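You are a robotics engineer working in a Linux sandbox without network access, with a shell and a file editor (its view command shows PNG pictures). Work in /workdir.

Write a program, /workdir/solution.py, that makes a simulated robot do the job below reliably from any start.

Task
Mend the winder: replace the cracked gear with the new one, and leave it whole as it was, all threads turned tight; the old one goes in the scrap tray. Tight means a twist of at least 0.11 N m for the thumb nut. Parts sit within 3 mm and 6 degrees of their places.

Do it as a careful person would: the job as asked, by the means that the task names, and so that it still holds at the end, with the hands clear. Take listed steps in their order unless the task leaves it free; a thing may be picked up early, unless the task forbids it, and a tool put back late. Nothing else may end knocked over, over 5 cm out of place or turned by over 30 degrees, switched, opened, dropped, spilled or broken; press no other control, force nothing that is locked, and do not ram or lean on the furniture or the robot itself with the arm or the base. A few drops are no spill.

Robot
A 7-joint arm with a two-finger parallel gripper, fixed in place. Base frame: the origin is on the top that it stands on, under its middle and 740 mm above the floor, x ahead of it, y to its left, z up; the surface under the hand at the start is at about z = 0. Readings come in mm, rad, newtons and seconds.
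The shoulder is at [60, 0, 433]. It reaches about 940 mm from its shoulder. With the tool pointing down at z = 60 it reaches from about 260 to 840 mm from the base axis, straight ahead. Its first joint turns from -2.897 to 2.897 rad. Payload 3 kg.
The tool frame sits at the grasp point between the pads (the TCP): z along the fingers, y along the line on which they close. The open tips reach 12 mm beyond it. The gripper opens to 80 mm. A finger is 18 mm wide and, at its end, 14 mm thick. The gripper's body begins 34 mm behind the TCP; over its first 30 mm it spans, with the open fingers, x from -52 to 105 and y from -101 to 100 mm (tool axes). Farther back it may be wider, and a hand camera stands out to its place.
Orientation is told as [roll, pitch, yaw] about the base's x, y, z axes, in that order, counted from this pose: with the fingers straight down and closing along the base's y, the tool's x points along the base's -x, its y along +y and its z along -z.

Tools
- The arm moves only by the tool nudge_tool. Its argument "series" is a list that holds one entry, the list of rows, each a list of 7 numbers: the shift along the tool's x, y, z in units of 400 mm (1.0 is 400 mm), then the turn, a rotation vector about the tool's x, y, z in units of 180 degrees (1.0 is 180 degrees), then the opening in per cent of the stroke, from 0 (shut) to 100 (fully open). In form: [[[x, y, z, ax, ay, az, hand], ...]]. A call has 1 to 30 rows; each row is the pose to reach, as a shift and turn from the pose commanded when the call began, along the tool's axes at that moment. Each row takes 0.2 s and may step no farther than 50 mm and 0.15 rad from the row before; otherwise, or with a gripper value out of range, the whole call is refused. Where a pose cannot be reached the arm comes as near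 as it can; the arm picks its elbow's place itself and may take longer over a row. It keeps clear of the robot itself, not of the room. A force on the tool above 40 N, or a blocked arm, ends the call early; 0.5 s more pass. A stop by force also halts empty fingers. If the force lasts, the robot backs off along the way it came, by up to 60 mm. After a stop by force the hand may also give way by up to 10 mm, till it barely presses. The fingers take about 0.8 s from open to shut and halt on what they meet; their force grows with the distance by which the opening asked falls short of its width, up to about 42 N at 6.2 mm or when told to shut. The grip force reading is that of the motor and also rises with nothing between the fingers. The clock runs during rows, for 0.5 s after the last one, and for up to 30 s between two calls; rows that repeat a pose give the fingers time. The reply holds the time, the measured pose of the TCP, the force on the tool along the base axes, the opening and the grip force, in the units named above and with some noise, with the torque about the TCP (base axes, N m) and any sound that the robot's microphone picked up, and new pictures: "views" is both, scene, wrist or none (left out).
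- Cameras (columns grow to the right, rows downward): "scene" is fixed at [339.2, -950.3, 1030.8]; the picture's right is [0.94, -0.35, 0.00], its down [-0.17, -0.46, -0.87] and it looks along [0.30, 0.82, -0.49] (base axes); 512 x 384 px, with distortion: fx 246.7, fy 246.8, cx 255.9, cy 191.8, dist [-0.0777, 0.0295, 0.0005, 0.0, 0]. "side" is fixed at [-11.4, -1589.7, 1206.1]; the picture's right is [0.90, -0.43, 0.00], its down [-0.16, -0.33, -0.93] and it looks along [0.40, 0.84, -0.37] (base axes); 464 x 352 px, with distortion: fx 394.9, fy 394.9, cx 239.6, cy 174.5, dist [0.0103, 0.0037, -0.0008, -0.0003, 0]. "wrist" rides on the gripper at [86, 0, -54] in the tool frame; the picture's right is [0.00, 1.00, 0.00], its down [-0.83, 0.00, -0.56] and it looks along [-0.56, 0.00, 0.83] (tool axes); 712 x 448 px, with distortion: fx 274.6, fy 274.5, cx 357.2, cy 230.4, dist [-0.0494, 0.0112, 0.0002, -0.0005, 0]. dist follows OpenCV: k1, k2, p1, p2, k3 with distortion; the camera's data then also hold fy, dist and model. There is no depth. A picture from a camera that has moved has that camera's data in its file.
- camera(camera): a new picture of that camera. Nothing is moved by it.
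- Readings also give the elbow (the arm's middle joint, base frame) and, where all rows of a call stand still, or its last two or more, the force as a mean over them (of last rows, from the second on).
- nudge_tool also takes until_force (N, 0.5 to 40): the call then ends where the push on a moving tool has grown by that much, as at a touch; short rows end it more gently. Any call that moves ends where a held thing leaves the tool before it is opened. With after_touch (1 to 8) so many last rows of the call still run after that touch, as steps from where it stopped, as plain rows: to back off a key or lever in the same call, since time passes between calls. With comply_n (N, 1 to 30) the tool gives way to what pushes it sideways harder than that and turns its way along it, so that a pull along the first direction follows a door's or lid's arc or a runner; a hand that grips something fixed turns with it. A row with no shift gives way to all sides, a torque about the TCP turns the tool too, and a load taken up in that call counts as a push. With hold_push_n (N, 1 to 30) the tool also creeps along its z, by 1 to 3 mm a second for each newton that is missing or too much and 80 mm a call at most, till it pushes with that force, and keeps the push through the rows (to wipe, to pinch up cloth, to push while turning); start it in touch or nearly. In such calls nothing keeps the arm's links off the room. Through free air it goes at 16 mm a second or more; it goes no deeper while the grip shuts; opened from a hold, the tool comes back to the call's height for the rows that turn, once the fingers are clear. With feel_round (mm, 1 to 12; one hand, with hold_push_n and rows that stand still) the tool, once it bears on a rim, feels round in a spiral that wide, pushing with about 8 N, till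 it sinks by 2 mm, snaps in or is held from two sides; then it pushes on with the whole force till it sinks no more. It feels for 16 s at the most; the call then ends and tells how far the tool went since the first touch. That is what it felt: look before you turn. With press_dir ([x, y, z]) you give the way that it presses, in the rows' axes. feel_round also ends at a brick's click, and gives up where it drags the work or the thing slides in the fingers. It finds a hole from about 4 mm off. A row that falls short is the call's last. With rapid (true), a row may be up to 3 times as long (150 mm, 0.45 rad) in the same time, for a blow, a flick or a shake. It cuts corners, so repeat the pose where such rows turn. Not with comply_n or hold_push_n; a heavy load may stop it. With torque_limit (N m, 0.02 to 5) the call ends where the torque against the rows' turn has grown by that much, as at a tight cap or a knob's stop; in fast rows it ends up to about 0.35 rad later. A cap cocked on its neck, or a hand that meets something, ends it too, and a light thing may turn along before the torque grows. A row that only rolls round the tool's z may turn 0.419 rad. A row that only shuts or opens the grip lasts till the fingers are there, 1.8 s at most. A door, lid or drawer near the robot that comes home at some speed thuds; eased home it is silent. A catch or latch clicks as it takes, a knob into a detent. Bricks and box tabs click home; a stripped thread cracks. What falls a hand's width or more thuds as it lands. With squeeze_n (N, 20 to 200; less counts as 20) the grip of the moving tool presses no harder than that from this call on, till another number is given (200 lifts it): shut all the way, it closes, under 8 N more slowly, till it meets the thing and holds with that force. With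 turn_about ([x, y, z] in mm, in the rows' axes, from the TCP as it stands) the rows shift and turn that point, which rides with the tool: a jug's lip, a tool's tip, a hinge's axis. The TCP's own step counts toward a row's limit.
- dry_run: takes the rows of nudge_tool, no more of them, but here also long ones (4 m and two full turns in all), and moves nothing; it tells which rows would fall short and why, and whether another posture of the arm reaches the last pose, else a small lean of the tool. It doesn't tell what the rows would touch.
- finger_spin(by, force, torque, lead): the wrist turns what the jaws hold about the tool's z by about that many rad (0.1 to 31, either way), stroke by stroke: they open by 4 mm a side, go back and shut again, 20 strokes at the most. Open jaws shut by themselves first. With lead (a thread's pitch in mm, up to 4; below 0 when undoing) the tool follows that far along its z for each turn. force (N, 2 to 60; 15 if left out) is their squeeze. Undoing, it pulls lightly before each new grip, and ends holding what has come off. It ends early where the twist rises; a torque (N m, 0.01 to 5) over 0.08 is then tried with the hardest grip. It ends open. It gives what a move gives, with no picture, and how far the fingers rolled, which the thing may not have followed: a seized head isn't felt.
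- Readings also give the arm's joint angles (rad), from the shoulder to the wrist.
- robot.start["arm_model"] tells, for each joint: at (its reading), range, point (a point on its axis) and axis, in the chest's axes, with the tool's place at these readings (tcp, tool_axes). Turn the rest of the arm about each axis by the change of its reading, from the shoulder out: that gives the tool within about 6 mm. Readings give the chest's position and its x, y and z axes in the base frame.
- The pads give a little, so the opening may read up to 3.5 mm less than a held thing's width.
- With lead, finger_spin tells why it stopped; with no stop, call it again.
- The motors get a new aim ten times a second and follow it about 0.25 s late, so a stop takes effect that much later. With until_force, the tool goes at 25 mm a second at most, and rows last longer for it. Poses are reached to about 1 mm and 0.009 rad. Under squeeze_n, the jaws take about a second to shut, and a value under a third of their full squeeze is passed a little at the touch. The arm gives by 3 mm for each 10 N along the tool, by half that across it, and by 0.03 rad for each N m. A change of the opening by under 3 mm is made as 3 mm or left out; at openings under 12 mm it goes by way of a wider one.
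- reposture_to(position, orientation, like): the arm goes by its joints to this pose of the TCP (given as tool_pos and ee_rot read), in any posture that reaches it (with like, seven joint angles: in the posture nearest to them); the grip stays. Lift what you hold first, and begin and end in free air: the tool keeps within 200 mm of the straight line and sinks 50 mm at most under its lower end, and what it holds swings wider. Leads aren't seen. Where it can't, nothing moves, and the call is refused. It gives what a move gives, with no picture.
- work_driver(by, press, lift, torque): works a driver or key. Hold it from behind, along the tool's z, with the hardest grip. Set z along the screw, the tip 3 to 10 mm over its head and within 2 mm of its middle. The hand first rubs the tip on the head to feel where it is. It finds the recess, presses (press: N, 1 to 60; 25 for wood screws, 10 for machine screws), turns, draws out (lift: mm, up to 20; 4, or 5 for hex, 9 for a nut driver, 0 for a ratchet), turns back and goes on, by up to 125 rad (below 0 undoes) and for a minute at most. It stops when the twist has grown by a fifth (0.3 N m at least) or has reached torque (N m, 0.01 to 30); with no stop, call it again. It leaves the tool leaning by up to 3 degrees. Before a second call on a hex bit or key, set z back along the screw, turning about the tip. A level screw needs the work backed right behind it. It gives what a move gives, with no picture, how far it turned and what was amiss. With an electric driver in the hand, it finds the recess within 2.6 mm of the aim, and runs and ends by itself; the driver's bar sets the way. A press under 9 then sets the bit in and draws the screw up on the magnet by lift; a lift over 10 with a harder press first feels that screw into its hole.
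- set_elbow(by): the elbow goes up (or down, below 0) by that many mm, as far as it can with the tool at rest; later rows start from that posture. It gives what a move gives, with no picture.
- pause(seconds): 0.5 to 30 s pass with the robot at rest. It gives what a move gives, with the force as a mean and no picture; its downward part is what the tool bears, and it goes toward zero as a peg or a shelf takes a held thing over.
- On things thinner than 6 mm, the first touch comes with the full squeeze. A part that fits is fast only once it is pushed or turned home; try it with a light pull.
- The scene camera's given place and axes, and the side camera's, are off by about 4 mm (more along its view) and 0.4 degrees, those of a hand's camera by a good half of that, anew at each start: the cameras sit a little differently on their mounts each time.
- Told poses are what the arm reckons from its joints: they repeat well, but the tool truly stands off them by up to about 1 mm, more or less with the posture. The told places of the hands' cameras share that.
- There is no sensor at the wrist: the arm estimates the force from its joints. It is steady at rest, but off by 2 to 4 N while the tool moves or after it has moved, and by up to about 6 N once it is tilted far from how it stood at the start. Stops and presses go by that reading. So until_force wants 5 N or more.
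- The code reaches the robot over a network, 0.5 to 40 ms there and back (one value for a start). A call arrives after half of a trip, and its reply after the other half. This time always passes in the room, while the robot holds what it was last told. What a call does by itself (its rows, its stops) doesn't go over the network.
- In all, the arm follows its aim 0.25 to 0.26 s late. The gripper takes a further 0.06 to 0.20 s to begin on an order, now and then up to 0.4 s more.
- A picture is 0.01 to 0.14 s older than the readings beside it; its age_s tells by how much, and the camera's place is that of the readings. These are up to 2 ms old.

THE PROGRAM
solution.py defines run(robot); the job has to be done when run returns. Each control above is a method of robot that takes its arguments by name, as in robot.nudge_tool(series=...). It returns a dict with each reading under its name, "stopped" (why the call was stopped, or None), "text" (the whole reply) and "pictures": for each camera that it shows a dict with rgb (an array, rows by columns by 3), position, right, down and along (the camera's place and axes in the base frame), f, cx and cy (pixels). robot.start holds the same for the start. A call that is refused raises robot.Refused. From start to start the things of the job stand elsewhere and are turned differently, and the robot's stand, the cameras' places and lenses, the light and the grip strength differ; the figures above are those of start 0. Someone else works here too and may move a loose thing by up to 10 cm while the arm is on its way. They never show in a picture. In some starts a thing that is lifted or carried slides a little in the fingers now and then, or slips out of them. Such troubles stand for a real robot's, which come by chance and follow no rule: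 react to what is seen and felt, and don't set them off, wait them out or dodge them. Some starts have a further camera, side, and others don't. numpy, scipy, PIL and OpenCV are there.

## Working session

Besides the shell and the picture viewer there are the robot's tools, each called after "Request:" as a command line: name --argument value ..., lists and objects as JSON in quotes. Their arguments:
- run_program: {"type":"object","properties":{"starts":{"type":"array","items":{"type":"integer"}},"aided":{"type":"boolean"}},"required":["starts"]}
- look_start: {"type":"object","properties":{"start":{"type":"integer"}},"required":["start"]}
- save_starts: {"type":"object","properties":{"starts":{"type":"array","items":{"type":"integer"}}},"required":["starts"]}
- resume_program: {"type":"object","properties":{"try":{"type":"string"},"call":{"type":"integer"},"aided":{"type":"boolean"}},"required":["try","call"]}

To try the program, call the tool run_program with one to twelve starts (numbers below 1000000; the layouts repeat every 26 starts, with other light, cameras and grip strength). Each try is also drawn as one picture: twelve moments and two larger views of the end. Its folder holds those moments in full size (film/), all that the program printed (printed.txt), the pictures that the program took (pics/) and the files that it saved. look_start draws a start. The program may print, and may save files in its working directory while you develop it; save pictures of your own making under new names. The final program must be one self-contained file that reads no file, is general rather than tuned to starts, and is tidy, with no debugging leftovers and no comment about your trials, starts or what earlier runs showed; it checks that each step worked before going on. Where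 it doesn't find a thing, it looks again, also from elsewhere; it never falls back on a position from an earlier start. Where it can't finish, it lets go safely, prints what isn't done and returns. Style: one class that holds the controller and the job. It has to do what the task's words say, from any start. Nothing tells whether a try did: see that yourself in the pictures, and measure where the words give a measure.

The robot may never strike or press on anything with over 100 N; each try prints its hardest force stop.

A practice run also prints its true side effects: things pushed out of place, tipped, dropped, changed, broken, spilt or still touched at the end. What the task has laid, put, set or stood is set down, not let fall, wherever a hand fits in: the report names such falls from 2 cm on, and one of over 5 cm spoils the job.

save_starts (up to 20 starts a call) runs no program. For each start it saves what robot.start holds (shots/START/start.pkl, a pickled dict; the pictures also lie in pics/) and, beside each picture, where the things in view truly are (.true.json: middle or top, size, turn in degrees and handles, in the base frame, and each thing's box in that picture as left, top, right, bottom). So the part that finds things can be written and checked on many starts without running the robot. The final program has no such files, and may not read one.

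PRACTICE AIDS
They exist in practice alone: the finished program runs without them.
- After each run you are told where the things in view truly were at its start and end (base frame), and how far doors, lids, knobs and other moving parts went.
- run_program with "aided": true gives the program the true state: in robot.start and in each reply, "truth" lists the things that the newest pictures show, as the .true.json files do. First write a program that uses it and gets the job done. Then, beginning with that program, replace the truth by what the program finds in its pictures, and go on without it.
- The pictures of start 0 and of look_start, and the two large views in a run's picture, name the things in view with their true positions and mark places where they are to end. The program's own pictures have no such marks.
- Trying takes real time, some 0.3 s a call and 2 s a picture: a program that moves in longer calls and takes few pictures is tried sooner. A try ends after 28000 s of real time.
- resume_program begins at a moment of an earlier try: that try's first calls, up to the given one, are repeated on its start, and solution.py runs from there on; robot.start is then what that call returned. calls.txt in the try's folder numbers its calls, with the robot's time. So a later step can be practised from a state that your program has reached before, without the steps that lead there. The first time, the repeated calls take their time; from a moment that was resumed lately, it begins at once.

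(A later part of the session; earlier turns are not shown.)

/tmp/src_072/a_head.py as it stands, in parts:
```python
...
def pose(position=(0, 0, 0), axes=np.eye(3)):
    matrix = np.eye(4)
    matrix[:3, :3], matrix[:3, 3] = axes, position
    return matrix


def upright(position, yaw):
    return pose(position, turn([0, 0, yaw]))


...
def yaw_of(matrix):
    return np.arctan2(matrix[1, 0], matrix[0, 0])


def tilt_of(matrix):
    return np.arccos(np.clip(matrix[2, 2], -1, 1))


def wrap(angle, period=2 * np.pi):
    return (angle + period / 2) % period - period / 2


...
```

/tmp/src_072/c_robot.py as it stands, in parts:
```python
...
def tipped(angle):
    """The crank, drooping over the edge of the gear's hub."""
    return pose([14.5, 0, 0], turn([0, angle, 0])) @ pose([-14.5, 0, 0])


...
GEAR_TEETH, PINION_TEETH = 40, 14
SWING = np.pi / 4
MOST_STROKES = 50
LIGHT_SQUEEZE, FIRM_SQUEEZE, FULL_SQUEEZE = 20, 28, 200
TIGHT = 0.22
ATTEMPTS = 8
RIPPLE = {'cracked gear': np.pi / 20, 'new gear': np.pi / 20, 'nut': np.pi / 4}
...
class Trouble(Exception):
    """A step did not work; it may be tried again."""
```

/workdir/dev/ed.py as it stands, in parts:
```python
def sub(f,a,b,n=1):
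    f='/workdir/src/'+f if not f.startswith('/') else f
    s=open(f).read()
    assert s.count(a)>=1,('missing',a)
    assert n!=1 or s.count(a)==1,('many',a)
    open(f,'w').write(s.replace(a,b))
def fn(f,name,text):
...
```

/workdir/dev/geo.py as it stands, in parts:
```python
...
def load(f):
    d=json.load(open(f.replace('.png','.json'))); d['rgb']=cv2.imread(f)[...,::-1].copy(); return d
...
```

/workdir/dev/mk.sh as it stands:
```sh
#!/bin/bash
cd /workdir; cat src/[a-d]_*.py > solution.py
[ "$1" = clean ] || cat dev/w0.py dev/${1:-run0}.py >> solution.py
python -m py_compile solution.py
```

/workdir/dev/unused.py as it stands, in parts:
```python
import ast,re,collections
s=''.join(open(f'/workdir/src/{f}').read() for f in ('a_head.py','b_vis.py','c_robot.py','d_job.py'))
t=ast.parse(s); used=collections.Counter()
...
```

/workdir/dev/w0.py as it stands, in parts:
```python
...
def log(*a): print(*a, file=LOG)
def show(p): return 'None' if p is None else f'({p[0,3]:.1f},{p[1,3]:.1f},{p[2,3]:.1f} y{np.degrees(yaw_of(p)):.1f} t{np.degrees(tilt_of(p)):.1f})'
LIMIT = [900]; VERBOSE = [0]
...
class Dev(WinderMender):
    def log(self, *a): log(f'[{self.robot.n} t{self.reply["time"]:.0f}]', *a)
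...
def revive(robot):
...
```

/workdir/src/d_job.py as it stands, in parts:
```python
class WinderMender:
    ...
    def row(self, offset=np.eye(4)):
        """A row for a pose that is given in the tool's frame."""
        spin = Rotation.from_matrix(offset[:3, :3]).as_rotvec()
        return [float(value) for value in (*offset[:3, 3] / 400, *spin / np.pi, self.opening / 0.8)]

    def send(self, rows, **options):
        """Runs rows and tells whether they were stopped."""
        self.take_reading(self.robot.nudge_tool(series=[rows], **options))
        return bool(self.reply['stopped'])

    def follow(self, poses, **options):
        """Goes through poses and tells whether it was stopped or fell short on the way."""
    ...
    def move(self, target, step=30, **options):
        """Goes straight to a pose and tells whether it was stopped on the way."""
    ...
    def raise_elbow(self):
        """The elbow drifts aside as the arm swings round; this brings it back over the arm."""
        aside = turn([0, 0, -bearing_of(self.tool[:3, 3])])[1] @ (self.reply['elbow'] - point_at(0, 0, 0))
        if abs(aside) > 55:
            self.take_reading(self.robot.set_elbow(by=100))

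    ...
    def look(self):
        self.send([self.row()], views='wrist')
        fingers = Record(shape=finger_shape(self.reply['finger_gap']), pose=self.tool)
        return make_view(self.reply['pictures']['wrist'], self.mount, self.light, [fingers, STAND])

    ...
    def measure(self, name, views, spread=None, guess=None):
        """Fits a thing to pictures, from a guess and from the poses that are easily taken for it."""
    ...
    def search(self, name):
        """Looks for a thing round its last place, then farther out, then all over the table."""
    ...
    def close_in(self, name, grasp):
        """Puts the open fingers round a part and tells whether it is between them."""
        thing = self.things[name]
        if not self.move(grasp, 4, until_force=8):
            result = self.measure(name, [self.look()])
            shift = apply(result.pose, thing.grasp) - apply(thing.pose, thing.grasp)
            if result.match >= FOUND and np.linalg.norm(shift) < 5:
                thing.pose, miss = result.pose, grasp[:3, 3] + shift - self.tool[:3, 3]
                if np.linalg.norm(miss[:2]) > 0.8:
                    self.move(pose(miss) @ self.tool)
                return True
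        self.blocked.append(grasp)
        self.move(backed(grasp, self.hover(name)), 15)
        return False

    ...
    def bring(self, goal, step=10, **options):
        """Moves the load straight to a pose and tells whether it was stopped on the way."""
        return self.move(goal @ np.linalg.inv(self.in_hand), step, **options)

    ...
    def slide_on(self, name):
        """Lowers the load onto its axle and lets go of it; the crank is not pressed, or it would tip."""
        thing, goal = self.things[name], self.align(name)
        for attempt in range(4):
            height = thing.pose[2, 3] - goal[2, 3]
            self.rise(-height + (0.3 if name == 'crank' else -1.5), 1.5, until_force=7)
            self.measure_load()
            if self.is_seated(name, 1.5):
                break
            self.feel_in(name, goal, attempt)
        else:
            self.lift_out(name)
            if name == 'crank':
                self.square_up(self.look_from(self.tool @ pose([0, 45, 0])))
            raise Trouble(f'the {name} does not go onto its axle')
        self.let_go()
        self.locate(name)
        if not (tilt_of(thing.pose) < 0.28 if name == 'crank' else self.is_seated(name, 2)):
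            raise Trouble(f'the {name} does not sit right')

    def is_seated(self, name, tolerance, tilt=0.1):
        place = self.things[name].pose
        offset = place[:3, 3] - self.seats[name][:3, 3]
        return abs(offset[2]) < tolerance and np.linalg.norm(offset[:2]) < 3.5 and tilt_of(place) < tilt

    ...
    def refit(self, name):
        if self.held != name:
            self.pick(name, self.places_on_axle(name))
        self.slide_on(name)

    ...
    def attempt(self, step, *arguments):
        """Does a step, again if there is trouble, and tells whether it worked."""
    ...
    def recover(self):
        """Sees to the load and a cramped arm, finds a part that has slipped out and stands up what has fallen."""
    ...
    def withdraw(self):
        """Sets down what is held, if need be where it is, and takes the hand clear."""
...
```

```bash
cd /workdir; python - <<'E'
import sys; sys.path.insert(0, 'dev')
from ed import *
sub('d_job.py', """        if not self.move(grasp, 4, until_force=8):
            result = self.measure(name, [self.look()])
""", """        if not self.move(grasp, 4, until_force=8):
            self.raise_elbow()
            result = self.measure(name, [self.look()])
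""")
E
cat > dev/x1.py <<'E'
def run(robot):
    m, first = revive(robot); LIMIT[0] = 5000
    plain = m.let_go; out = {k: [] for k in 'ABCD'}
    for k in range(32):
        way = 'ABCD'[k % 4]
        def let_go():
            if m.held == 'crank' and m.things['crank'].pose[2, 3] > 40:
                p = m.things['crank'].pose
                if way in 'BD': m.bring(p @ pose([1.0, 0, 0]))
                if way in 'CD': m.bring(m.things['crank'].pose @ tipped(0.1), 1)
                if way in 'BCD': m.send([m.row()])
            plain()
        m.let_go = let_go
        try:
            m.recover(); m.refit('crank')
        except Trouble as e: m.log('TROUBLE', e)
        out[way].append(round(np.degrees(tilt_of(m.things['crank'].pose))))
    print(out)
E
bash dev/mk.sh x1; grep "step 7 done" runs/078_start529/log.txt
```

```text
[248 t393] === step 7 done
```

Request:
resume_program --try "078_start529" --call 248

```text
start 529: the program ran to its end; ended at 1335 s after 756 calls; force stops 0; side effects: none; picture: runs/079_start529/film.png
truly, at the start (base frame, mm): new gear middle [745.0, 391.0, 22.0], turned 45.0 degrees; bobbin middle [420.0, 123.0, 77.0], turned 45.0 degrees; crank middle [493.0, 196.0, 78.0], turned 45.0 degrees; thumb nut middle [477.0, 180.0, 76.0], turned 45.0 degrees; cracked gear middle [477.0, 180.0, 43.0], turned 45.0 degrees; scrap tray top [198.0, -212.0, 4.0], turned 45.0 degrees; leaflet middle [258.0, 334.0, 133.0], turned 60.0 degrees
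truly, at the end (base frame, mm): new gear middle [477.0, 181.0, 43.0], turned -153.0 degrees; bobbin middle [420.0, 123.0, 77.0], turned 97.0 degrees; crank middle [499.0, 192.0, 77.0], turned 27.0 degrees; thumb nut middle [627.0, 149.0, 9.0], turned 45.0 degrees; cracked gear middle [199.0, -213.0, 26.0], turned -45.0 degrees; scrap tray top [198.0, -212.0, 4.0], turned 45.0 degrees; leaflet middle [258.0, 334.0, 133.0], turned 60.0 degrees; weaving cone middle [438.0, 636.0, 75.0], turned 45.0 degrees
revived /workdir/runs/078_start529/state7.pkl
{'A': [0, 35, 11, 14, 11, 11, 11, 14], 'B': [35, 12, 11, 25, 14, 25, 11, 11], 'C': [13, 12, 26, 12, 14, 13, 16, 35], 'D': [26, 14, 26, 13, 25, 12, 13, 13]}
```

```bash
cd /workdir; python - <<'E'
import glob, re, numpy as np
P = r'\((-?[\d.]+),(-?[\d.]+),(-?[\d.]+) y(-?[\d.]+) t([\d.]+)\)'
L = open('runs/079_start529/log.txt').read().split('\n'); k = 0
for i, l in enumerate(L):
    if 'measure new gear' in l: gear = list(map(float, re.search(P, l).groups()))
    if 'let go crank' in l:
        c = list(map(float, re.search(P, l).groups())); k += 1
        pre = next(x for x in L[i::-1] if 'measure crank' in x); p = list(map(float, re.search(P, pre).groups()))
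        after = next(x for x in L[i+1:] if 'measure crank' in x); a = list(map(float, re.search(P, after).groups()))
        y = np.radians(c[3]); f = lambda d: (round(d @ [np.cos(y), np.sin(y)], 1), round(d @ [-np.sin(y), np.cos(y)], 1))
        hold = re.search('hold ' + P, next(x for x in L[i::-1] if 'grasp crank' in x)).groups()
        print('ABCD'[k % 4], 'pre', *f(np.array(p[:2]) - [477.3, 180.3]), p[2], p[4], 'rel', *f(np.array(c[:2]) - [477.3, 180.3]), c[2], c[4], 'yaw', c[3], 'dyaw %.1f' % ((c[3]-gear[3]+45) % 90 - 45), re.findall(r'\[[^\]]*\]', l.split(')')[1])[:2], hold[3:], '->', *f(np.array(a[:2]) - [477.3, 180.3]), a[2], 'y', a[3], 't', a[4])
E
```

```text
Traceback (most recent call last):
  File "<stdin>", line 12, in <module>
NameError: name 'gear' is not defined
```

```bash
cd /workdir; python - <<'E'
import glob, re, numpy as np
P = r'\((-?[\d.]+),(-?[\d.]+),(-?[\d.]+) y(-?[\d.]+) t([\d.]+)\)'
L = open('runs/079_start529/log.txt').read().split('\n'); k = 0; gear = None
for i, l in enumerate(L):
    if 'measure new gear' in l: gear = list(map(float, re.search(P, l).groups()))
    if 'let go crank' in l and gear:
        c = list(map(float, re.search(P, l).groups())); k += 1
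        pre = next(x for x in L[i::-1] if 'measure crank' in x); p = list(map(float, re.search(P, pre).groups()))
        after = next(x for x in L[i+1:] if 'measure crank' in x); a = list(map(float, re.search(P, after).groups()))
        y = np.radians(c[3]); f = lambda d: ('%4.1f' % (d @ [np.cos(y), np.sin(y)]), '%4.1f' % (d @ [-np.sin(y), np.cos(y)]))
        hold = re.search('hold ' + P, next(x for x in L[i::-1] if 'grasp crank' in x)).groups()
        print('ABCD'[k % 4], 'pre', *f(np.array(p[:2]) - [477.3, 180.3]), p[2], p[4], 'rel', *f(np.array(c[:2]) - [477.3, 180.3]), c[2], c[4], 'yaw', c[3], 'dy %.1f' % ((c[3]-gear[3]+45) % 90 - 45), *re.findall(r'\[[^\]]*\]', l.split(')')[1])[:1], *hold[3:], '->', *f(np.array(a[:2]) - [477.3, 180.3]), a[2], 'y', a[3], 't', a[4])
E
grep -n "TROUBLE" runs/079_start529/log.txt | cut -c1-80 | head -20
```

```text
B pre -0.2 -0.9 56.5 0.2 rel  0.8 -0.7 56.5 0.3 yaw 46.1 dy 0.2 [-1.2, -2.8, -0.4] -15.0 0.0 ->  1.4 -1.0 65.0 y 45.9 t 35.1
C pre -0.3 -0.8 56.2 0.2 rel -0.6 -0.9 58.4 5.9 yaw 44.7 dy -0.3 [0.6, -0.5, 0.4] -15.0 0.0 -> -0.3 -0.8 59.1 y 44.5 t 12.9
D pre  0.1 -0.7 56.1 0.2 rel  0.5 -0.8 57.2 5.7 yaw 44.6 dy 0.1 [-1.1, -6.2, -1.5] -15.0 0.0 ->  0.6 -1.2 62.5 y 44.9 t 26.1
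A pre  0.2 -0.8 56.5 0.0 rel  0.2 -0.8 56.5 0.0 yaw 43.1 dy -0.2 [-0.7, -0.4, -0.9] -15.0 0.0 ->  1.3 -1.2 65.0 y 43.1 t 34.8
B pre  0.1 -0.6 57.1 0.3 rel  0.4 -0.5 57.1 0.3 yaw 42.7 dy 0.2 [-0.2, -4.3, 1.2] -15.0 0.0 -> -0.2 -0.9 59.0 y 42.5 t 12.3
C pre -0.2 -0.7 56.2 1.0 rel -0.1 -0.6 57.9 6.1 yaw 42.0 dy -0.3 [-0.9, -0.8, -1.6] -0.0 0.0 -> -0.4 -0.9 58.8 y 42.3 t 12.1
D pre  0.5 -1.1 56.1 0.5 rel  0.4 -0.9 57.3 6.1 yaw 41.5 dy -0.6 [-2.7, -4.0, -0.3] 0.0 0.0 -> -0.1 -1.4 60.0 y 41.9 t 14.5
A pre  1.1 -1.1 57.0 0.2 rel  1.1 -1.1 57.0 0.2 yaw 41.3 dy 0.3 [-0.5, -1.4, 1.1] -0.0 0.0 -> -0.1 -1.2 58.9 y 41.4 t 11.3
B pre -0.1 -0.7 56.4 0.8 rel  0.6 -1.1 56.1 0.7 yaw 40.8 dy -0.2 [-0.4, -1.2, 1.1] 0.0 0.0 ->  0.0 -1.2 58.6 y 41.2 t 11.3
C pre  1.0 -1.3 56.3 0.4 rel  0.2 -1.2 57.7 5.7 yaw 41.1 dy 0.1 [-1.3, -3.0, 0.5] 0.0 0.0 ->  0.8 -0.9 63.5 y 41.3 t 25.9
D pre  0.1 -1.0 56.7 0.8 rel  0.3 -0.7 56.9 6.2 yaw 39.8 dy -0.4 [-1.6, -6.0, -0.7] -0.0 0.0 ->  0.7 -1.2 63.2 y 40.4 t 25.9
A pre  0.7 -1.2 56.4 0.5 rel  0.7 -1.2 56.4 0.5 yaw 38.4 dy 0.3 [-0.7, -3.6, -0.8] -0.0 0.0 ->  0.3 -1.0 59.3 y 38.4 t 14.3
B pre  0.8 -1.6 56.6 0.7 rel  1.3 -1.1 56.6 0.6 yaw 37.6 dy -0.1 [-3.1, -2.2, -1.6] 0.0 0.0 ->  0.8 -0.9 62.6 y 37.8 t 25.2
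C pre  0.5 -1.1 56.7 0.4 rel  0.3 -1.0 58.8 5.7 yaw 37.3 dy 0.3 [-0.5, -1.5, 0.0] 0.0 0.0 -> -0.3 -1.1 59.0 y 37.1 t 12.0
D pre  0.2 -0.9 56.9 0.1 rel  0.8 -1.1 58.4 5.4 yaw 36.9 dy 0.2 [-0.1, -1.6, -1.0] -0.0 0.0 ->  0.0 -1.3 59.3 y 37.0 t 12.9
A pre  0.2 -0.7 56.3 0.4 rel  0.2 -0.7 56.3 0.4 yaw 36.2 dy 0.0 [0.2, -3.5, 0.7] -0.0 0.0 -> -0.1 -0.9 58.8 y 36.2 t 10.9
B pre  1.0 -0.6 56.4 0.4 rel  1.3 -1.2 56.4 0.4 yaw 36.6 dy 0.2 [-1.6, -2.5, -1.0] -0.0 0.0 ->  0.5 -1.4 59.7 y 36.5 t 14.3
C pre  0.6 -0.4 56.8 0.6 rel  0.1 -0.4 58.3 5.7 yaw 34.7 dy -0.6 [-1.6, -1.2, -0.9] 0.0 0.0 -> -0.1 -1.0 59.5 y 35.1 t 13.8
D pre  0.2 -0.5 57.6 0.9 rel  0.6 -0.7 58.2 6.2 yaw 34.3 dy -0.2 [-4.2, -5.3, 0.8] 0.0 0.0 ->  1.1 -0.9 62.5 y 34.6 t 25.0
A pre  0.5 -1.1 57.1 0.4 rel  0.5 -1.1 57.1 0.4 yaw 33.1 dy 0.1 [0.8, -2.5, -0.3] 0.0 0.0 ->  0.0 -1.1 58.5 y 33.1 t 11.0
B pre  0.5 -0.5 56.5 0.1 rel  1.3 -0.9 56.2 0.1 yaw 32.5 dy -0.2 [-1.7, -1.8, 0.4] 0.0 0.0 ->  1.3 -0.9 62.3 y 32.6 t 25.1
C pre  0.8 -1.4 57.1 0.4 rel  0.7 -0.9 58.4 5.9 yaw 31.6 dy -0.1 [-1.8, -1.6, -0.7] 0.0 0.0 -> -0.1 -0.8 59.3 y 31.6 t 12.7
D pre  0.2 -0.7 57.0 0.3 rel  0.5 -0.9 58.9 6.2 yaw 30.7 dy 0.3 [-3.3, -3.1, -0.9] 0.0 0.0 ->  0.0 -0.9 58.8 y 30.2 t 11.8
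A pre  1.3 -0.9 56.2 0.8 rel  1.3 -0.9 56.2 0.8 yaw 29.8 dy 0.2 [-2.9, -1.5, -0.3] -0.0 0.0 ->  0.6 -1.0 58.5 y 29.7 t 10.6
B pre  0.6 -0.7 57.0 0.2 rel  1.1 -1.0 56.7 0.3 yaw 29.5 dy 0.6 [-2.4, -2.3, 0.6] -0.0 0.0 ->  0.6 -1.2 58.5 y 29.4 t 10.9
C pre  0.7 -0.7 57.1 0.2 rel  0.3 -0.7 57.9 5.8 yaw 28.8 dy 0.1 [-0.7, -1.9, -1.5] -0.0 0.0 ->  0.4 -1.1 59.9 y 28.8 t 15.7
D pre  0.8 -1.4 57.1 0.3 rel  0.7 -0.8 58.2 6.5 yaw 28.5 dy 0.2 [-2.5, -3.2, -0.2] -0.0 0.0 ->  0.3 -1.3 59.4 y 28.3 t 13.0
A pre  0.7 -0.6 56.9 0.3 rel  0.7 -0.6 56.9 0.3 yaw 28.0 dy 0.2 [-0.5, -2.4, -0.3] -0.0 0.0 ->  0.1 -0.9 59.7 y 27.8 t 13.8
B pre  1.1 -0.7 57.0 0.3 rel  1.4 -1.0 56.8 0.4 yaw 27.9 dy 0.1 [-4.3, -2.6, -1.5] 0.0 0.0 ->  0.2 -0.8 58.5 y 27.8 t 11.0
C pre  0.9 -0.6 57.0 0.2 rel  0.6 -0.5 58.2 5.4 yaw 27.4 dy 0.3 [-1.5, -1.9, -1.4] -0.0 0.0 ->  1.5 -1.1 65.6 y 27.6 t 35.2
D pre  0.3 -0.7 56.5 0.1 rel  0.6 -0.5 58.0 6.3 yaw 27.0 dy 0.2 [-3.7, -3.0, 0.5] -0.0 0.0 ->  0.3 -1.3 59.1 y 26.9 t 12.6
8:[263 t408] TROUBLE the crank lies differently
30:[305 t474] TROUBLE the crank does not sit right
53:[353 t535] TROUBLE the crank does not sit right
65:[374 t562] TROUBLE the crank does not sit right
132:[514 t731] TROUBLE the crank does not sit right
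144:[538 t762] TROUBLE the crank does not sit right
167:[582 t817] TROUBLE the crank does not sit right
234:[723 t988] TROUBLE the crank does not sit right
257:[768 t1043] TROUBLE the crank does not sit right
357:[979 t1302] TROUBLE the crank does not sit right
```

```bash
cd /workdir; cat > dev/x1.py <<'E'
def run(robot):
    m, first = revive(robot); LIMIT[0] = 5000
    plain = m.let_go; out = {k: [] for k in 'AEFG'}
    for k in range(49):
        way = 'AEFG'[k % 4]
        def let_go():
            if m.held == 'crank' and m.things['crank'].pose[2, 3] > 40:
                p = m.things['crank'].pose
                if way == 'E': m.bring(p @ pose([-0.8, 0, 0]))
                if way == 'F': m.bring(p @ pose([0, 0, -1.5]))
                if way == 'G': m.bring(p @ upright((0, 0, 0), 0.07 * (1 if k % 8 < 4 else -1)))
                if way != 'A': m.send([m.row()])
            plain()
        m.let_go = let_go
        try:
            m.recover(); m.refit('crank')
        except Trouble as e: m.log('TROUBLE', e)
        out[way].append(round(np.degrees(tilt_of(m.things['crank'].pose))))
    print(out)
E
bash dev/mk.sh x1
```

```text
(no output)
```

Request:
resume_program --try "078_start529" --call 248

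```text
start 529: the program ran to its end; ended at 1814 s after 1151 calls; force stops 0; side effects: none; picture: runs/080_start529/film.png
truly, at the start (base frame, mm): new gear middle [745.0, 391.0, 22.0], turned 45.0 degrees; bobbin middle [420.0, 123.0, 77.0], turned 45.0 degrees; crank middle [493.0, 196.0, 78.0], turned 45.0 degrees; thumb nut middle [477.0, 180.0, 76.0], turned 45.0 degrees; cracked gear middle [477.0, 180.0, 43.0], turned 45.0 degrees; scrap tray top [198.0, -212.0, 4.0], turned 45.0 degrees; leaflet middle [258.0, 334.0, 133.0], turned 60.0 degrees
truly, at the end (base frame, mm): new gear middle [477.0, 181.0, 43.0], turned -155.0 degrees; bobbin middle [420.0, 123.0, 77.0], turned 102.0 degrees; crank middle [500.0, 191.0, 77.0], turned 24.0 degrees; thumb nut middle [627.0, 149.0, 9.0], turned 45.0 degrees; cracked gear middle [199.0, -213.0, 26.0], turned -45.0 degrees; scrap tray top [198.0, -212.0, 4.0], turned 45.0 degrees; leaflet middle [258.0, 334.0, 133.0], turned 60.0 degrees
revived /workdir/runs/078_start529/state7.pkl
{'A': [0, 11, 13, 12, 11, 13, 11, 11, 35, 12, 11, 26, 14], 'E': [34, 11, 11, 11, 26, 35, 15, 11, 10, 12, 11, 11], 'F': [11, 12, 11, 11, 12, 12, 12, 11, 35, 36, 35, 11], 'G': [11, 12, 11, 35, 11, 35, 26, 18, 35, 16, 12, 14]}
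```

```bash
cd /workdir; python - <<'E'
import glob, re, numpy as np, pickle
P = r'\((-?[\d.]+),(-?[\d.]+),(-?[\d.]+) y(-?[\d.]+) t([\d.]+)\)'
rows = []
w = lambda a, p: (a + p / 2) % p - p / 2
for f in sorted(glob.glob('runs/0[4-7]*_start*/state11.pkl')):
    d = pickle.load(open(f, 'rb'))['poses']; y = lambda n, d=d: np.degrees(np.arctan2(d[n][1, 0], d[n][0, 0]))
    try: e = [pickle.load(open(f.replace('state11', f'state{k}'), 'rb'))['poses'] for k in (6, 8)]
    except Exception: continue
    rows.append((int(f[5:8]), int(f.split('start')[1].split('/')[0]), w(y('new gear', e[0]) - y('plate'), 90), w(y('new gear', e[1]) - y('plate'), 90), w(y('crank', e[1]) - y('plate'), 360), w(y('crank') - y('plate'), 360)))
rows = np.array(rows); np.set_printoptions(precision=1, suppress=True, linewidth=200, threshold=100000)
print(len(rows)); print('run start gear6 gear8 crank8 crankEnd'); print(rows[np.abs(rows[:, 5]) > 3]); print(rows[:, 2:].mean(0), rows[:, 2:].std(0)); print(np.histogram(np.abs(rows[:, 5]), [0, 1, 2, 3, 4, 5, 6, 10, 180]))
E
```

```text
49
run start gear6 gear8 crank8 crankEnd
[[ 78.  580.   -3.   -3.2  -3.   -3.1]]
[-0.1  0.1 -0.  -0. ] [1.  1.  1.  1.1]
(array([36,  9,  3,  1,  0,  0,  0,  0]), array([  0,   1,   2,   3,   4,   5,   6,  10, 180]))
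```

```bash
cd /workdir; python - <<'E'
import sys; sys.path.insert(0, 'dev')
from ed import *
sub('d_job.py', """            raise Trouble(f'the {name} does not go onto its axle')
        self.let_go()
""", """            raise Trouble(f'the {name} does not go onto its axle')
        if name == 'crank':
            self.wind_back()
        self.let_go()
""")
sub('d_job.py', """    def is_seated(self, name, tolerance, tilt=0.1):
""", """    def wind_back(self):
        \"\"\"Turns the held crank, and the gears with it, to where it pointed at first.\"\"\"
        place = self.things['crank'].pose
        axle, angle = place[:3, 3], wrap(yaw_of(self.seats['crank']) - yaw_of(place))
        turns = np.linspace(0, angle, int(abs(angle) / 0.045) + 1)[1:]
        self.follow([upright(axle, yaw) @ pose(-axle) @ self.tool for yaw in turns], until_force=10)

    def is_seated(self, name, tolerance, tilt=0.1):
""")
sub('c_robot.py', 'ATTEMPTS = 8', 'ATTEMPTS = 10')
E
cat > dev/x1.py <<'E'
def run(robot):
    m, first = revive(robot); seat = m.seats['crank']
    for off in (25, 0, -12, 0):
        m.seats['crank'] = seat @ upright((0, 0, 0), np.radians(off))
        m.attempt(m.refit, 'crank')
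        print(off, show(m.things['crank'].pose), show(m.things['new gear'].pose))
    steps = m.steps()[9:]
    while steps and m.attempt(*steps[0][1:]): steps.pop(0)
    m.withdraw()
    print('LEFT', [s[0] for s in steps])
E
bash dev/mk.sh x1
```

```text
(no output)
```

Request:
resume_program --try "078_start529" --call 248

```text
start 529: the program ran to its end; ended at 914 s after 357 calls; force stops 0; side effects: none; picture: runs/081_start529/film.png
truly, at the start (base frame, mm): new gear middle [745.0, 391.0, 22.0], turned 45.0 degrees; bobbin middle [420.0, 123.0, 77.0], turned 45.0 degrees; crank middle [493.0, 196.0, 78.0], turned 45.0 degrees; thumb nut middle [477.0, 180.0, 76.0], turned 45.0 degrees; cracked gear middle [477.0, 180.0, 43.0], turned 45.0 degrees; scrap tray top [198.0, -212.0, 4.0], turned 45.0 degrees; leaflet middle [258.0, 334.0, 133.0], turned 60.0 degrees
truly, at the end (base frame, mm): new gear middle [477.0, 181.0, 43.0], turned -138.0 degrees; bobbin middle [420.0, 123.0, 77.0], turned 59.0 degrees; crank middle [493.0, 195.0, 78.0], turned 41.0 degrees; thumb nut middle [477.0, 180.0, 76.0], turned 110.0 degrees; cracked gear middle [199.0, -213.0, 26.0], turned -45.0 degrees; scrap tray top [198.0, -212.0, 4.0], turned 45.0 degrees; leaflet middle [258.0, 334.0, 133.0], turned 60.0 degrees
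revived /workdir/runs/078_start529/state7.pkl
Trouble: the crank lies differently.
Trouble: the crank does not sit right.
Trouble: the crank does not go onto its axle.
25 (478.7,179.4,56.1 y67.8 t9.8) (478.3,179.4,21.0 y156.9 t0.1)
0 (479.0,179.0,57.6 y49.6 t10.3) (478.1,179.8,20.8 y156.2 t0.1)
Trouble: the crank does not go onto its axle.
-12 (478.2,178.8,58.8 y36.9 t11.7) (477.8,179.5,20.9 y138.2 t0.2)
Trouble: the crank does not go onto its axle.
Trouble: the crank does not sit right.
0 (478.0,179.7,60.1 y42.7 t15.8) (478.1,179.4,21.1 y130.7 t0.3)
The nut holds a twist of 0.45 N m.
LEFT []
```

```bash
cd /workdir; grep "measure new gear\|TROUBLE\|let go crank" runs/081_start529/log.txt | cut -c1-95
```

```text
[263 t410] TROUBLE the crank lies differently
[279 t447]   let go crank (393.2,-75.6,0.8 y22.5 t0.1) [-0.5, -1.5, -2.2] [0.25, 0.07, 0.15] [-
[297 t469]   measure new gear v297 0.96 (478.4,179.8,21.0 y135.9 t0.1) moved [ 0.69 -0.35 -0.32
[301 t477]   let go crank (478.8,181.5,56.1 y70.0 t1.4) [0.4, -1.6, 1.0] [0.15, 0.17, 0.0] [0.2
[304 t480] TROUBLE the crank does not sit right
[319 t499]   measure new gear v319 0.93 (478.3,179.5,20.8 y138.9 t0.1) moved [-0.07 -0.29 -0.13
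[340 t522] TROUBLE the crank does not go onto its axle
[345 t526]   measure new gear v345 0.94 (478.3,179.4,21.0 y156.9 t0.1) moved [-0.1  -0.09  0.16
[349 t532]   let go crank (478.8,179.6,55.9 y70.2 t0.6) [-0.5, -3.0, -0.6] [0.31, -0.05, -0.03]
[368 t553]   measure new gear v368 0.94 (478.1,179.8,20.8 y156.2 t0.1) moved [-0.19  0.45 -0.18
[372 t561]   let go crank (478.1,179.2,57.4 y45.7 t0.4) [-1.8, 0.6, -1.0] [-0.17, -0.07, 0.09] 
[390 t582]   measure new gear v390 0.96 (478.5,179.4,21.1 y156.1 t0.1) moved [ 0.45 -0.45  0.25
[411 t605] TROUBLE the crank does not go onto its axle
[416 t609]   measure new gear v416 0.95 (477.8,179.5,20.9 y138.2 t0.2) moved [-0.69  0.07 -0.14
[420 t616]   let go crank (478.5,179.6,56.7 y33.8 t0.4) [-1.1, -1.7, -0.9] [0.02, 0.11, 0.1] [0
[438 t636]   measure new gear v438 0.95 (478.7,179.6,21.1 y135.7 t0.2) moved [0.88 0.17 0.21] 
[459 t658] TROUBLE the crank does not go onto its axle
[464 t662]   measure new gear v464 0.96 (478.6,178.9,21.1 y128.2 t0.3) moved [-0.07 -0.75 -0.02
[468 t668]   let go crank (478.1,179.6,57.0 y45.5 t0.4) [-1.0, -3.3, -1.0] [0.29, -0.07, 0.08] 
[471 t671] TROUBLE the crank does not sit right
[487 t692]   measure new gear v487 0.95 (478.1,179.4,21.1 y130.7 t0.3) moved [-0.5   0.51 -0.07
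[491 t698]   let go crank (477.9,180.0,56.7 y45.3 t0.4) [0.0, -2.5, 0.0] [0.21, -0.03, 0.16] [0
[603 t911]   measure new gear v599 0.92 (478.3,180.4,20.8 y132.4 t0.1) moved [ 0.12  1.04 -0.24
```

```bash
cd /workdir; python - <<'E'
import sys; sys.path.insert(0, 'dev')
from ed import *
fn('d_job.py', 'wind_back', '''
    def wind_back(self):
        """Turns the held crank, and the gears with it, to where it pointed at first."""
        gear, place = self.things['new gear'], self.things['crank'].pose
        axle, angle = place[:3, 3], wrap(yaw_of(self.seats['crank']) - yaw_of(place))
        if abs(angle) > CRANK_PLAY:
            turns = [*np.linspace(0, angle + np.sign(angle) * CRANK_PLAY, 9)[1:], angle]
            self.follow([upright(axle, yaw) @ pose(-axle) @ self.tool for yaw in turns], until_force=10)
            gear.pose = gear.pose @ upright((0, 0, 0), angle)
''')
sub('c_robot.py', 'SWING = np.pi / 4\n', 'CRANK_PLAY = 0.05\nSWING = np.pi / 4\n')
E
bash dev/mk.sh x1
```

```text
(no output)
```

Request:
resume_program --try "078_start529" --call 248

```text
start 529: the program ran to its end; ended at 855 s after 288 calls; force stops 0; side effects: none; picture: runs/082_start529/film.png
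truly, at the start (base frame, mm): new gear middle [745.0, 391.0, 22.0], turned 45.0 degrees; bobbin middle [420.0, 123.0, 77.0], turned 45.0 degrees; crank middle [493.0, 196.0, 78.0], turned 45.0 degrees; thumb nut middle [477.0, 180.0, 76.0], turned 45.0 degrees; cracked gear middle [477.0, 180.0, 43.0], turned 45.0 degrees; scrap tray top [198.0, -212.0, 4.0], turned 45.0 degrees; leaflet middle [258.0, 334.0, 133.0], turned 60.0 degrees
truly, at the end (base frame, mm): new gear middle [477.0, 180.0, 43.0], turned -138.0 degrees; bobbin middle [420.0, 123.0, 77.0], turned 52.0 degrees; crank middle [492.0, 195.0, 78.0], turned 42.0 degrees; thumb nut middle [477.0, 180.0, 76.0], turned 110.0 degrees; cracked gear middle [199.0, -213.0, 26.0], turned -45.0 degrees; scrap tray top [198.0, -212.0, 4.0], turned 45.0 degrees; leaflet middle [258.0, 334.0, 133.0], turned 60.0 degrees
revived /workdir/runs/078_start529/state7.pkl
Trouble: the crank lies differently.
25 (478.2,179.4,57.6 y69.6 t10.7) (478.4,179.8,21.0 y161.1 t0.1)
0 (478.2,178.5,57.6 y47.8 t9.8) (478.6,179.6,21.0 y135.6 t0.0)
-12 (477.6,179.1,59.4 y35.2 t12.9) (478.1,179.5,21.0 y123.6 t0.1)
Trouble: the crank does not sit right.
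Trouble: the crank does not sit right.
Trouble: the crank does not sit right.
0 (477.6,179.4,58.8 y42.6 t11.7) (478.1,179.3,21.0 y132.6 t0.2)
The nut holds a twist of 0.51 N m.
LEFT []
```

```bash
cd /workdir; bash dev/mk.sh clean; python dev/unused.py; awk 'length>120' solution.py; md5sum solution.py
```

```text
unused local sweep score
unused local sweep score
unused def run
unused def __init__
1765 lines
2629dd3edf38815a49df981d9031d3cc  solution.py
```

Request:
run_program --starts '[532,533,534,535,536,537,538,539,540,541,542,543]'

```text
start 532: the program ran to its end; ended at 614 s after 369 calls; force stops 0; side effects: none; picture: runs/083_start532/film.png
truly, at the start (base frame, mm): new gear middle [836.0, -276.0, 22.0], turned -80.0 degrees; bobbin middle [534.0, -160.0, 77.0], turned 0.0 degrees; crank middle [637.0, -160.0, 78.0], turned 0.0 degrees; thumb nut middle [615.0, -160.0, 76.0], turned 0.0 degrees; cracked gear middle [615.0, -160.0, 43.0], turned 0.0 degrees; scrap tray top [140.0, -240.0, 4.0], turned 0.0 degrees; leaflet middle [368.0, 86.0, 133.0], turned 2.0 degrees
truly, at the end (base frame, mm): new gear middle [615.0, -160.0, 43.0], turned -90.0 degrees; bobbin middle [534.0, -160.0, 77.0], turned -2.0 degrees; crank middle [636.0, -159.0, 78.0], turned 0.0 degrees; thumb nut middle [615.0, -160.0, 76.0], turned 66.0 degrees; cracked gear middle [141.0, -239.0, 26.0], turned -45.0 degrees; scrap tray top [140.0, -240.0, 4.0], turned 0.0 degrees; leaflet middle [368.0, 86.0, 133.0], turned 2.0 degrees
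The nut holds a twist of 0.26 N m.
The winder is mended.

start 533: the program ran to its end; ended at 640 s after 376 calls; force stops 0; side effects: none; picture: runs/083_start533/film.png
truly, at the start (base frame, mm): new gear middle [773.0, 285.0, 22.0], turned -46.0 degrees; bobbin middle [455.0, 158.0, 77.0], turned 45.0 degrees; crank middle [528.0, 231.0, 78.0], turned 45.0 degrees; thumb nut middle [513.0, 216.0, 76.0], turned 45.0 degrees; cracked gear middle [513.0, 216.0, 43.0], turned 45.0 degrees; scrap tray top [233.0, -177.0, 4.0], turned 45.0 degrees
truly, at the end (base frame, mm): new gear middle [513.0, 216.0, 43.0], turned -47.0 degrees; bobbin middle [455.0, 158.0, 77.0], turned 47.0 degrees; crank middle [529.0, 230.0, 78.0], turned 42.0 degrees; thumb nut middle [513.0, 216.0, 76.0], turned 110.0 degrees; cracked gear middle [234.0, -178.0, 26.0], turned -22.0 degrees; scrap tray top [233.0, -177.0, 4.0], turned 45.0 degrees; leaflet middle [332.0, 364.0, 133.0], turned 36.0 degrees
The nut holds a twist of 0.33 N m.
The winder is mended.

start 534: the program ran to its end; ended at 731 s after 445 calls; force stops 0; side effects: none; picture: runs/083_start534/film.png
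truly, at the start (base frame, mm): new gear middle [826.0, -259.0, 22.0], turned 43.0 degrees; bobbin middle [434.0, -260.0, 77.0], turned 0.0 degrees; crank middle [537.0, -260.0, 78.0], turned 0.0 degrees; thumb nut middle [515.0, -260.0, 76.0], turned 0.0 degrees; cracked gear middle [515.0, -260.0, 43.0], turned 0.0 degrees; scrap tray top [40.0, -340.0, 4.0], turned 0.0 degrees; leaflet middle [402.0, -54.0, 133.0], turned -1.0 degrees; scrap tray middle [40.0, -340.0, 11.0], turned 0.0 degrees
truly, at the end (base frame, mm): new gear middle [515.0, -260.0, 43.0], turned -3.0 degrees; bobbin middle [434.0, -260.0, 77.0], turned 6.0 degrees; crank middle [536.0, -260.0, 78.0], turned -3.0 degrees; thumb nut middle [515.0, -260.0, 76.0], turned 66.0 degrees; cracked gear middle [40.0, -341.0, 26.0], turned -68.0 degrees; scrap tray top [40.0, -340.0, 4.0], turned 0.0 degrees; leaflet middle [402.0, -54.0, 133.0], turned -1.0 degrees
Trouble: the crank does not sit right.
Trouble: the crank does not sit right.
The nut holds a twist of 0.46 N m.
The winder is mended.

start 535: the program ran to its end; ended at 644 s after 377 calls; force stops 0; side effects: none; picture: runs/083_start535/film.png
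truly, at the start (base frame, mm): new gear middle [831.0, -240.0, 22.0], turned -81.0 degrees; bobbin middle [534.0, -160.0, 77.0], turned 0.0 degrees; crank middle [637.0, -160.0, 78.0], turned 0.0 degrees; thumb nut middle [615.0, -160.0, 76.0], turned 0.0 degrees; cracked gear middle [615.0, -160.0, 43.0], turned 0.0 degrees; scrap tray top [140.0, -240.0, 4.0], turned 0.0 degrees; leaflet middle [409.0, 84.0, 133.0], turned 7.0 degrees; scrap tray middle [140.0, -240.0, 11.0], turned 0.0 degrees
truly, at the end (base frame, mm): new gear middle [615.0, -160.0, 43.0], turned -91.0 degrees; bobbin middle [534.0, -160.0, 77.0], turned 3.0 degrees; crank middle [636.0, -160.0, 78.0], turned -1.0 degrees; thumb nut middle [615.0, -160.0, 76.0], turned 67.0 degrees; cracked gear middle [139.0, -238.0, 26.0], turned -45.0 degrees; scrap tray top [140.0, -240.0, 4.0], turned 0.0 degrees; leaflet middle [409.0, 84.0, 133.0], turned 7.0 degrees
The nut holds a twist of 0.44 N m.
The winder is mended.

start 536: the program ran to its end; ended at 662 s after 385 calls; force stops 0; side effects: none; picture: runs/083_start536/film.png
truly, at the start (base frame, mm): new gear middle [827.0, -294.0, 22.0], turned -86.0 degrees; bobbin middle [484.0, -260.0, 77.0], turned 0.0 degrees; crank middle [587.0, -260.0, 78.0], turned 0.0 degrees; thumb nut middle [565.0, -260.0, 76.0], turned 0.0 degrees; cracked gear middle [565.0, -260.0, 43.0], turned 0.0 degrees; scrap tray top [90.0, -340.0, 4.0], turned 0.0 degrees; leaflet middle [510.0, 3.0, 133.0], turned 1.0 degrees; scrap tray middle [90.0, -340.0, 11.0], turned 0.0 degrees
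truly, at the end (base frame, mm): new gear middle [565.0, -260.0, 43.0], turned -91.0 degrees; bobbin middle [484.0, -260.0, 77.0], turned 0.0 degrees; crank middle [586.0, -259.0, 78.0], turned -1.0 degrees; thumb nut middle [565.0, -260.0, 76.0], turned 67.0 degrees; cracked gear middle [90.0, -340.0, 26.0], turned -67.0 degrees; scrap tray top [90.0, -340.0, 4.0], turned 0.0 degrees; leaflet middle [510.0, 3.0, 133.0], turned 1.0 degrees
The nut holds a twist of 0.23 N m.
The winder is mended.

start 537: the program ran to its end; ended at 726 s after 450 calls; force stops 0; side effects: none; picture: runs/083_start537/film.png
truly, at the start (base frame, mm): new gear middle [308.0, 784.0, 22.0], turned 113.0 degrees; bobbin middle [210.0, 484.0, 77.0], turned 90.0 degrees; crank middle [210.0, 587.0, 78.0], turned 90.0 degrees; thumb nut middle [210.0, 565.0, 76.0], turned 90.0 degrees; cracked gear middle [210.0, 565.0, 43.0], turned 90.0 degrees; scrap tray top [290.0, 90.0, 4.0], turned 90.0 degrees; leaflet middle [-49.0, 426.0, 133.0], turned 106.0 degrees
truly, at the end (base frame, mm): new gear middle [210.0, 565.0, 43.0], turned 87.0 degrees; bobbin middle [210.0, 484.0, 77.0], turned 96.0 degrees; crank middle [210.0, 586.0, 78.0], turned 87.0 degrees; thumb nut middle [210.0, 565.0, 76.0], turned 156.0 degrees; cracked gear middle [288.0, 90.0, 26.0], turned 22.0 degrees; scrap tray top [290.0, 90.0, 4.0], turned 90.0 degrees; leaflet middle [-49.0, 426.0, 133.0], turned 106.0 degrees
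Trouble: the crank slipped out of the fingers.
Trouble: the crank does not sit right.
The nut holds a twist of 0.43 N m.
The winder is mended.

start 538: the program ran to its end; ended at 633 s after 375 calls; force stops 1, the hardest at 40 N; side effects: none; picture: runs/083_start538/film.png
truly, at the start (base frame, mm): new gear middle [852.0, -232.0, 22.0], turned 106.0 degrees; bobbin middle [534.0, -160.0, 77.0], turned 0.0 degrees; crank middle [637.0, -160.0, 78.0], turned 0.0 degrees; thumb nut middle [615.0, -160.0, 76.0], turned 0.0 degrees; cracked gear middle [615.0, -160.0, 43.0], turned 0.0 degrees; scrap tray top [140.0, -240.0, 4.0], turned 0.0 degrees; scrap tray middle [140.0, -240.0, 11.0], turned 0.0 degrees
truly, at the end (base frame, mm): new gear middle [615.0, -160.0, 43.0], turned 90.0 degrees; bobbin middle [534.0, -160.0, 77.0], turned 0.0 degrees; crank middle [637.0, -159.0, 78.0], turned 0.0 degrees; thumb nut middle [615.0, -160.0, 76.0], turned 66.0 degrees; cracked gear middle [139.0, -239.0, 26.0], turned -45.0 degrees; scrap tray top [140.0, -240.0, 4.0], turned 0.0 degrees; leaflet middle [385.0, 154.0, 133.0], turned -1.0 degrees
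The nut holds a twist of 0.35 N m.
The winder is mended.

start 539: the program ran to its end; ended at 681 s after 420 calls; force stops 0; side effects: none; picture: runs/083_start539/film.png
truly, at the start (base frame, mm): new gear middle [802.0, -201.0, 22.0], turned 24.0 degrees; bobbin middle [484.0, -260.0, 77.0], turned 0.0 degrees; crank middle [587.0, -260.0, 78.0], turned 0.0 degrees; thumb nut middle [565.0, -260.0, 76.0], turned 0.0 degrees; cracked gear middle [565.0, -260.0, 43.0], turned 0.0 degrees; scrap tray top [90.0, -340.0, 4.0], turned 0.0 degrees; leaflet middle [482.0, -13.0, 133.0], turned 2.0 degrees
truly, at the end (base frame, mm): new gear middle [565.0, -259.0, 43.0], turned 91.0 degrees; bobbin middle [484.0, -260.0, 77.0], turned -3.0 degrees; crank middle [587.0, -259.0, 78.0], turned 0.0 degrees; thumb nut middle [565.0, -260.0, 76.0], turned 66.0 degrees; cracked gear middle [90.0, -342.0, 26.0], turned -67.0 degrees; scrap tray top [90.0, -340.0, 4.0], turned 0.0 degrees; leaflet middle [482.0, -13.0, 133.0], turned 2.0 degrees
The nut holds a twist of 0.32 N m.
The winder is mended.

start 540: the program ran to its end; ended at 773 s after 459 calls; force stops 0; side effects: none; picture: runs/083_start540/film.png
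truly, at the start (base frame, mm): new gear middle [221.0, 752.0, 22.0], turned -36.0 degrees; bobbin middle [210.0, 384.0, 77.0], turned 90.0 degrees; crank middle [210.0, 486.0, 78.0], turned 90.0 degrees; thumb nut middle [210.0, 465.0, 76.0], turned 90.0 degrees; cracked gear middle [210.0, 465.0, 43.0], turned 90.0 degrees; scrap tray top [290.0, -10.0, 4.0], turned 90.0 degrees
truly, at the end (base frame, mm): new gear middle [210.0, 465.0, 43.0], turned 1.0 degrees; bobbin middle [210.0, 384.0, 77.0], turned 87.0 degrees; crank middle [209.0, 486.0, 78.0], turned 90.0 degrees; thumb nut middle [210.0, 465.0, 76.0], turned 154.0 degrees; cracked gear middle [287.0, -11.0, 26.0], turned 30.0 degrees; scrap tray top [290.0, -10.0, 4.0], turned 90.0 degrees; leaflet middle [-30.0, 455.0, 133.0], turned 75.0 degrees
Trouble: the nut slipped out of the fingers.
Trouble: the crank does not sit right.
Trouble: the crank slipped out of the fingers.
The nut holds a twist of 0.32 N m.
The winder is mended.

start 541: the program ran to its end; ended at 673 s after 398 calls; force stops 1, the hardest at 40 N; side effects: none; picture: runs/083_start541/film.png
truly, at the start (base frame, mm): new gear middle [847.0, -182.0, 22.0], turned 164.0 degrees; bobbin middle [484.0, -160.0, 77.0], turned 0.0 degrees; crank middle [587.0, -160.0, 78.0], turned 0.0 degrees; thumb nut middle [565.0, -160.0, 76.0], turned 0.0 degrees; cracked gear middle [565.0, -160.0, 43.0], turned 0.0 degrees; scrap tray top [90.0, -240.0, 4.0], turned 0.0 degrees; leaflet middle [435.0, 79.0, 133.0], turned 9.0 degrees; weaving cone middle [860.0, 190.0, 75.0], turned 0.0 degrees
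truly, at the end (base frame, mm): new gear middle [565.0, -159.0, 43.0], turned 179.0 degrees; bobbin middle [484.0, -160.0, 77.0], turned 4.0 degrees; crank middle [586.0, -159.0, 78.0], turned -1.0 degrees; thumb nut middle [565.0, -160.0, 76.0], turned 67.0 degrees; cracked gear middle [89.0, -239.0, 26.0], turned -68.0 degrees; scrap tray top [90.0, -240.0, 4.0], turned 0.0 degrees; leaflet middle [435.0, 79.0, 133.0], turned 9.0 degrees
The nut holds a twist of 0.26 N m.
The winder is mended.

start 542: the program ran to its end; ended at 626 s after 368 calls; force stops 0; side effects: none; picture: runs/083_start542/film.png
truly, at the start (base frame, mm): new gear middle [738.0, -199.0, 22.0], turned 140.0 degrees; bobbin middle [434.0, -260.0, 77.0], turned 0.0 degrees; crank middle [537.0, -260.0, 78.0], turned 0.0 degrees; thumb nut middle [515.0, -260.0, 76.0], turned 0.0 degrees; cracked gear middle [515.0, -260.0, 43.0], turned 0.0 degrees; scrap tray top [40.0, -340.0, 4.0], turned 0.0 degrees; leaflet middle [414.0, 64.0, 133.0], turned -2.0 degrees
truly, at the end (base frame, mm): new gear middle [515.0, -260.0, 43.0], turned 90.0 degrees; bobbin middle [434.0, -260.0, 77.0], turned -1.0 degrees; crank middle [536.0, -259.0, 78.0], turned 0.0 degrees; thumb nut middle [515.0, -260.0, 76.0], turned 66.0 degrees; cracked gear middle [40.0, -338.0, 26.0], turned -67.0 degrees; scrap tray top [40.0, -340.0, 4.0], turned 0.0 degrees; leaflet middle [414.0, 64.0, 133.0], turned -2.0 degrees
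The nut holds a twist of 0.51 N m.
The winder is mended.

start 543: the program ran to its end; ended at 655 s after 391 calls; force stops 0; side effects: none; picture: runs/083_start543/film.png
truly, at the start (base frame, mm): new gear middle [811.0, -380.0, 22.0], turned 64.0 degrees; bobbin middle [534.0, -260.0, 77.0], turned 0.0 degrees; crank middle [637.0, -260.0, 78.0], turned 0.0 degrees; thumb nut middle [615.0, -260.0, 76.0], turned 0.0 degrees; cracked gear middle [615.0, -260.0, 43.0], turned 0.0 degrees; scrap tray top [140.0, -340.0, 4.0], turned 0.0 degrees; leaflet middle [379.0, 72.0, 133.0], turned 0.0 degrees
truly, at the end (base frame, mm): new gear middle [615.0, -260.0, 43.0], turned 89.0 degrees; bobbin middle [534.0, -260.0, 77.0], turned 1.0 degrees; crank middle [637.0, -260.0, 78.0], turned -2.0 degrees; thumb nut middle [615.0, -260.0, 76.0], turned 65.0 degrees; cracked gear middle [140.0, -339.0, 26.0], turned -44.0 degrees; scrap tray top [140.0, -340.0, 4.0], turned 0.0 degrees; leaflet middle [379.0, 72.0, 133.0], turned 0.0 degrees
The nut holds a twist of 0.43 N m.
The winder is mended.
```

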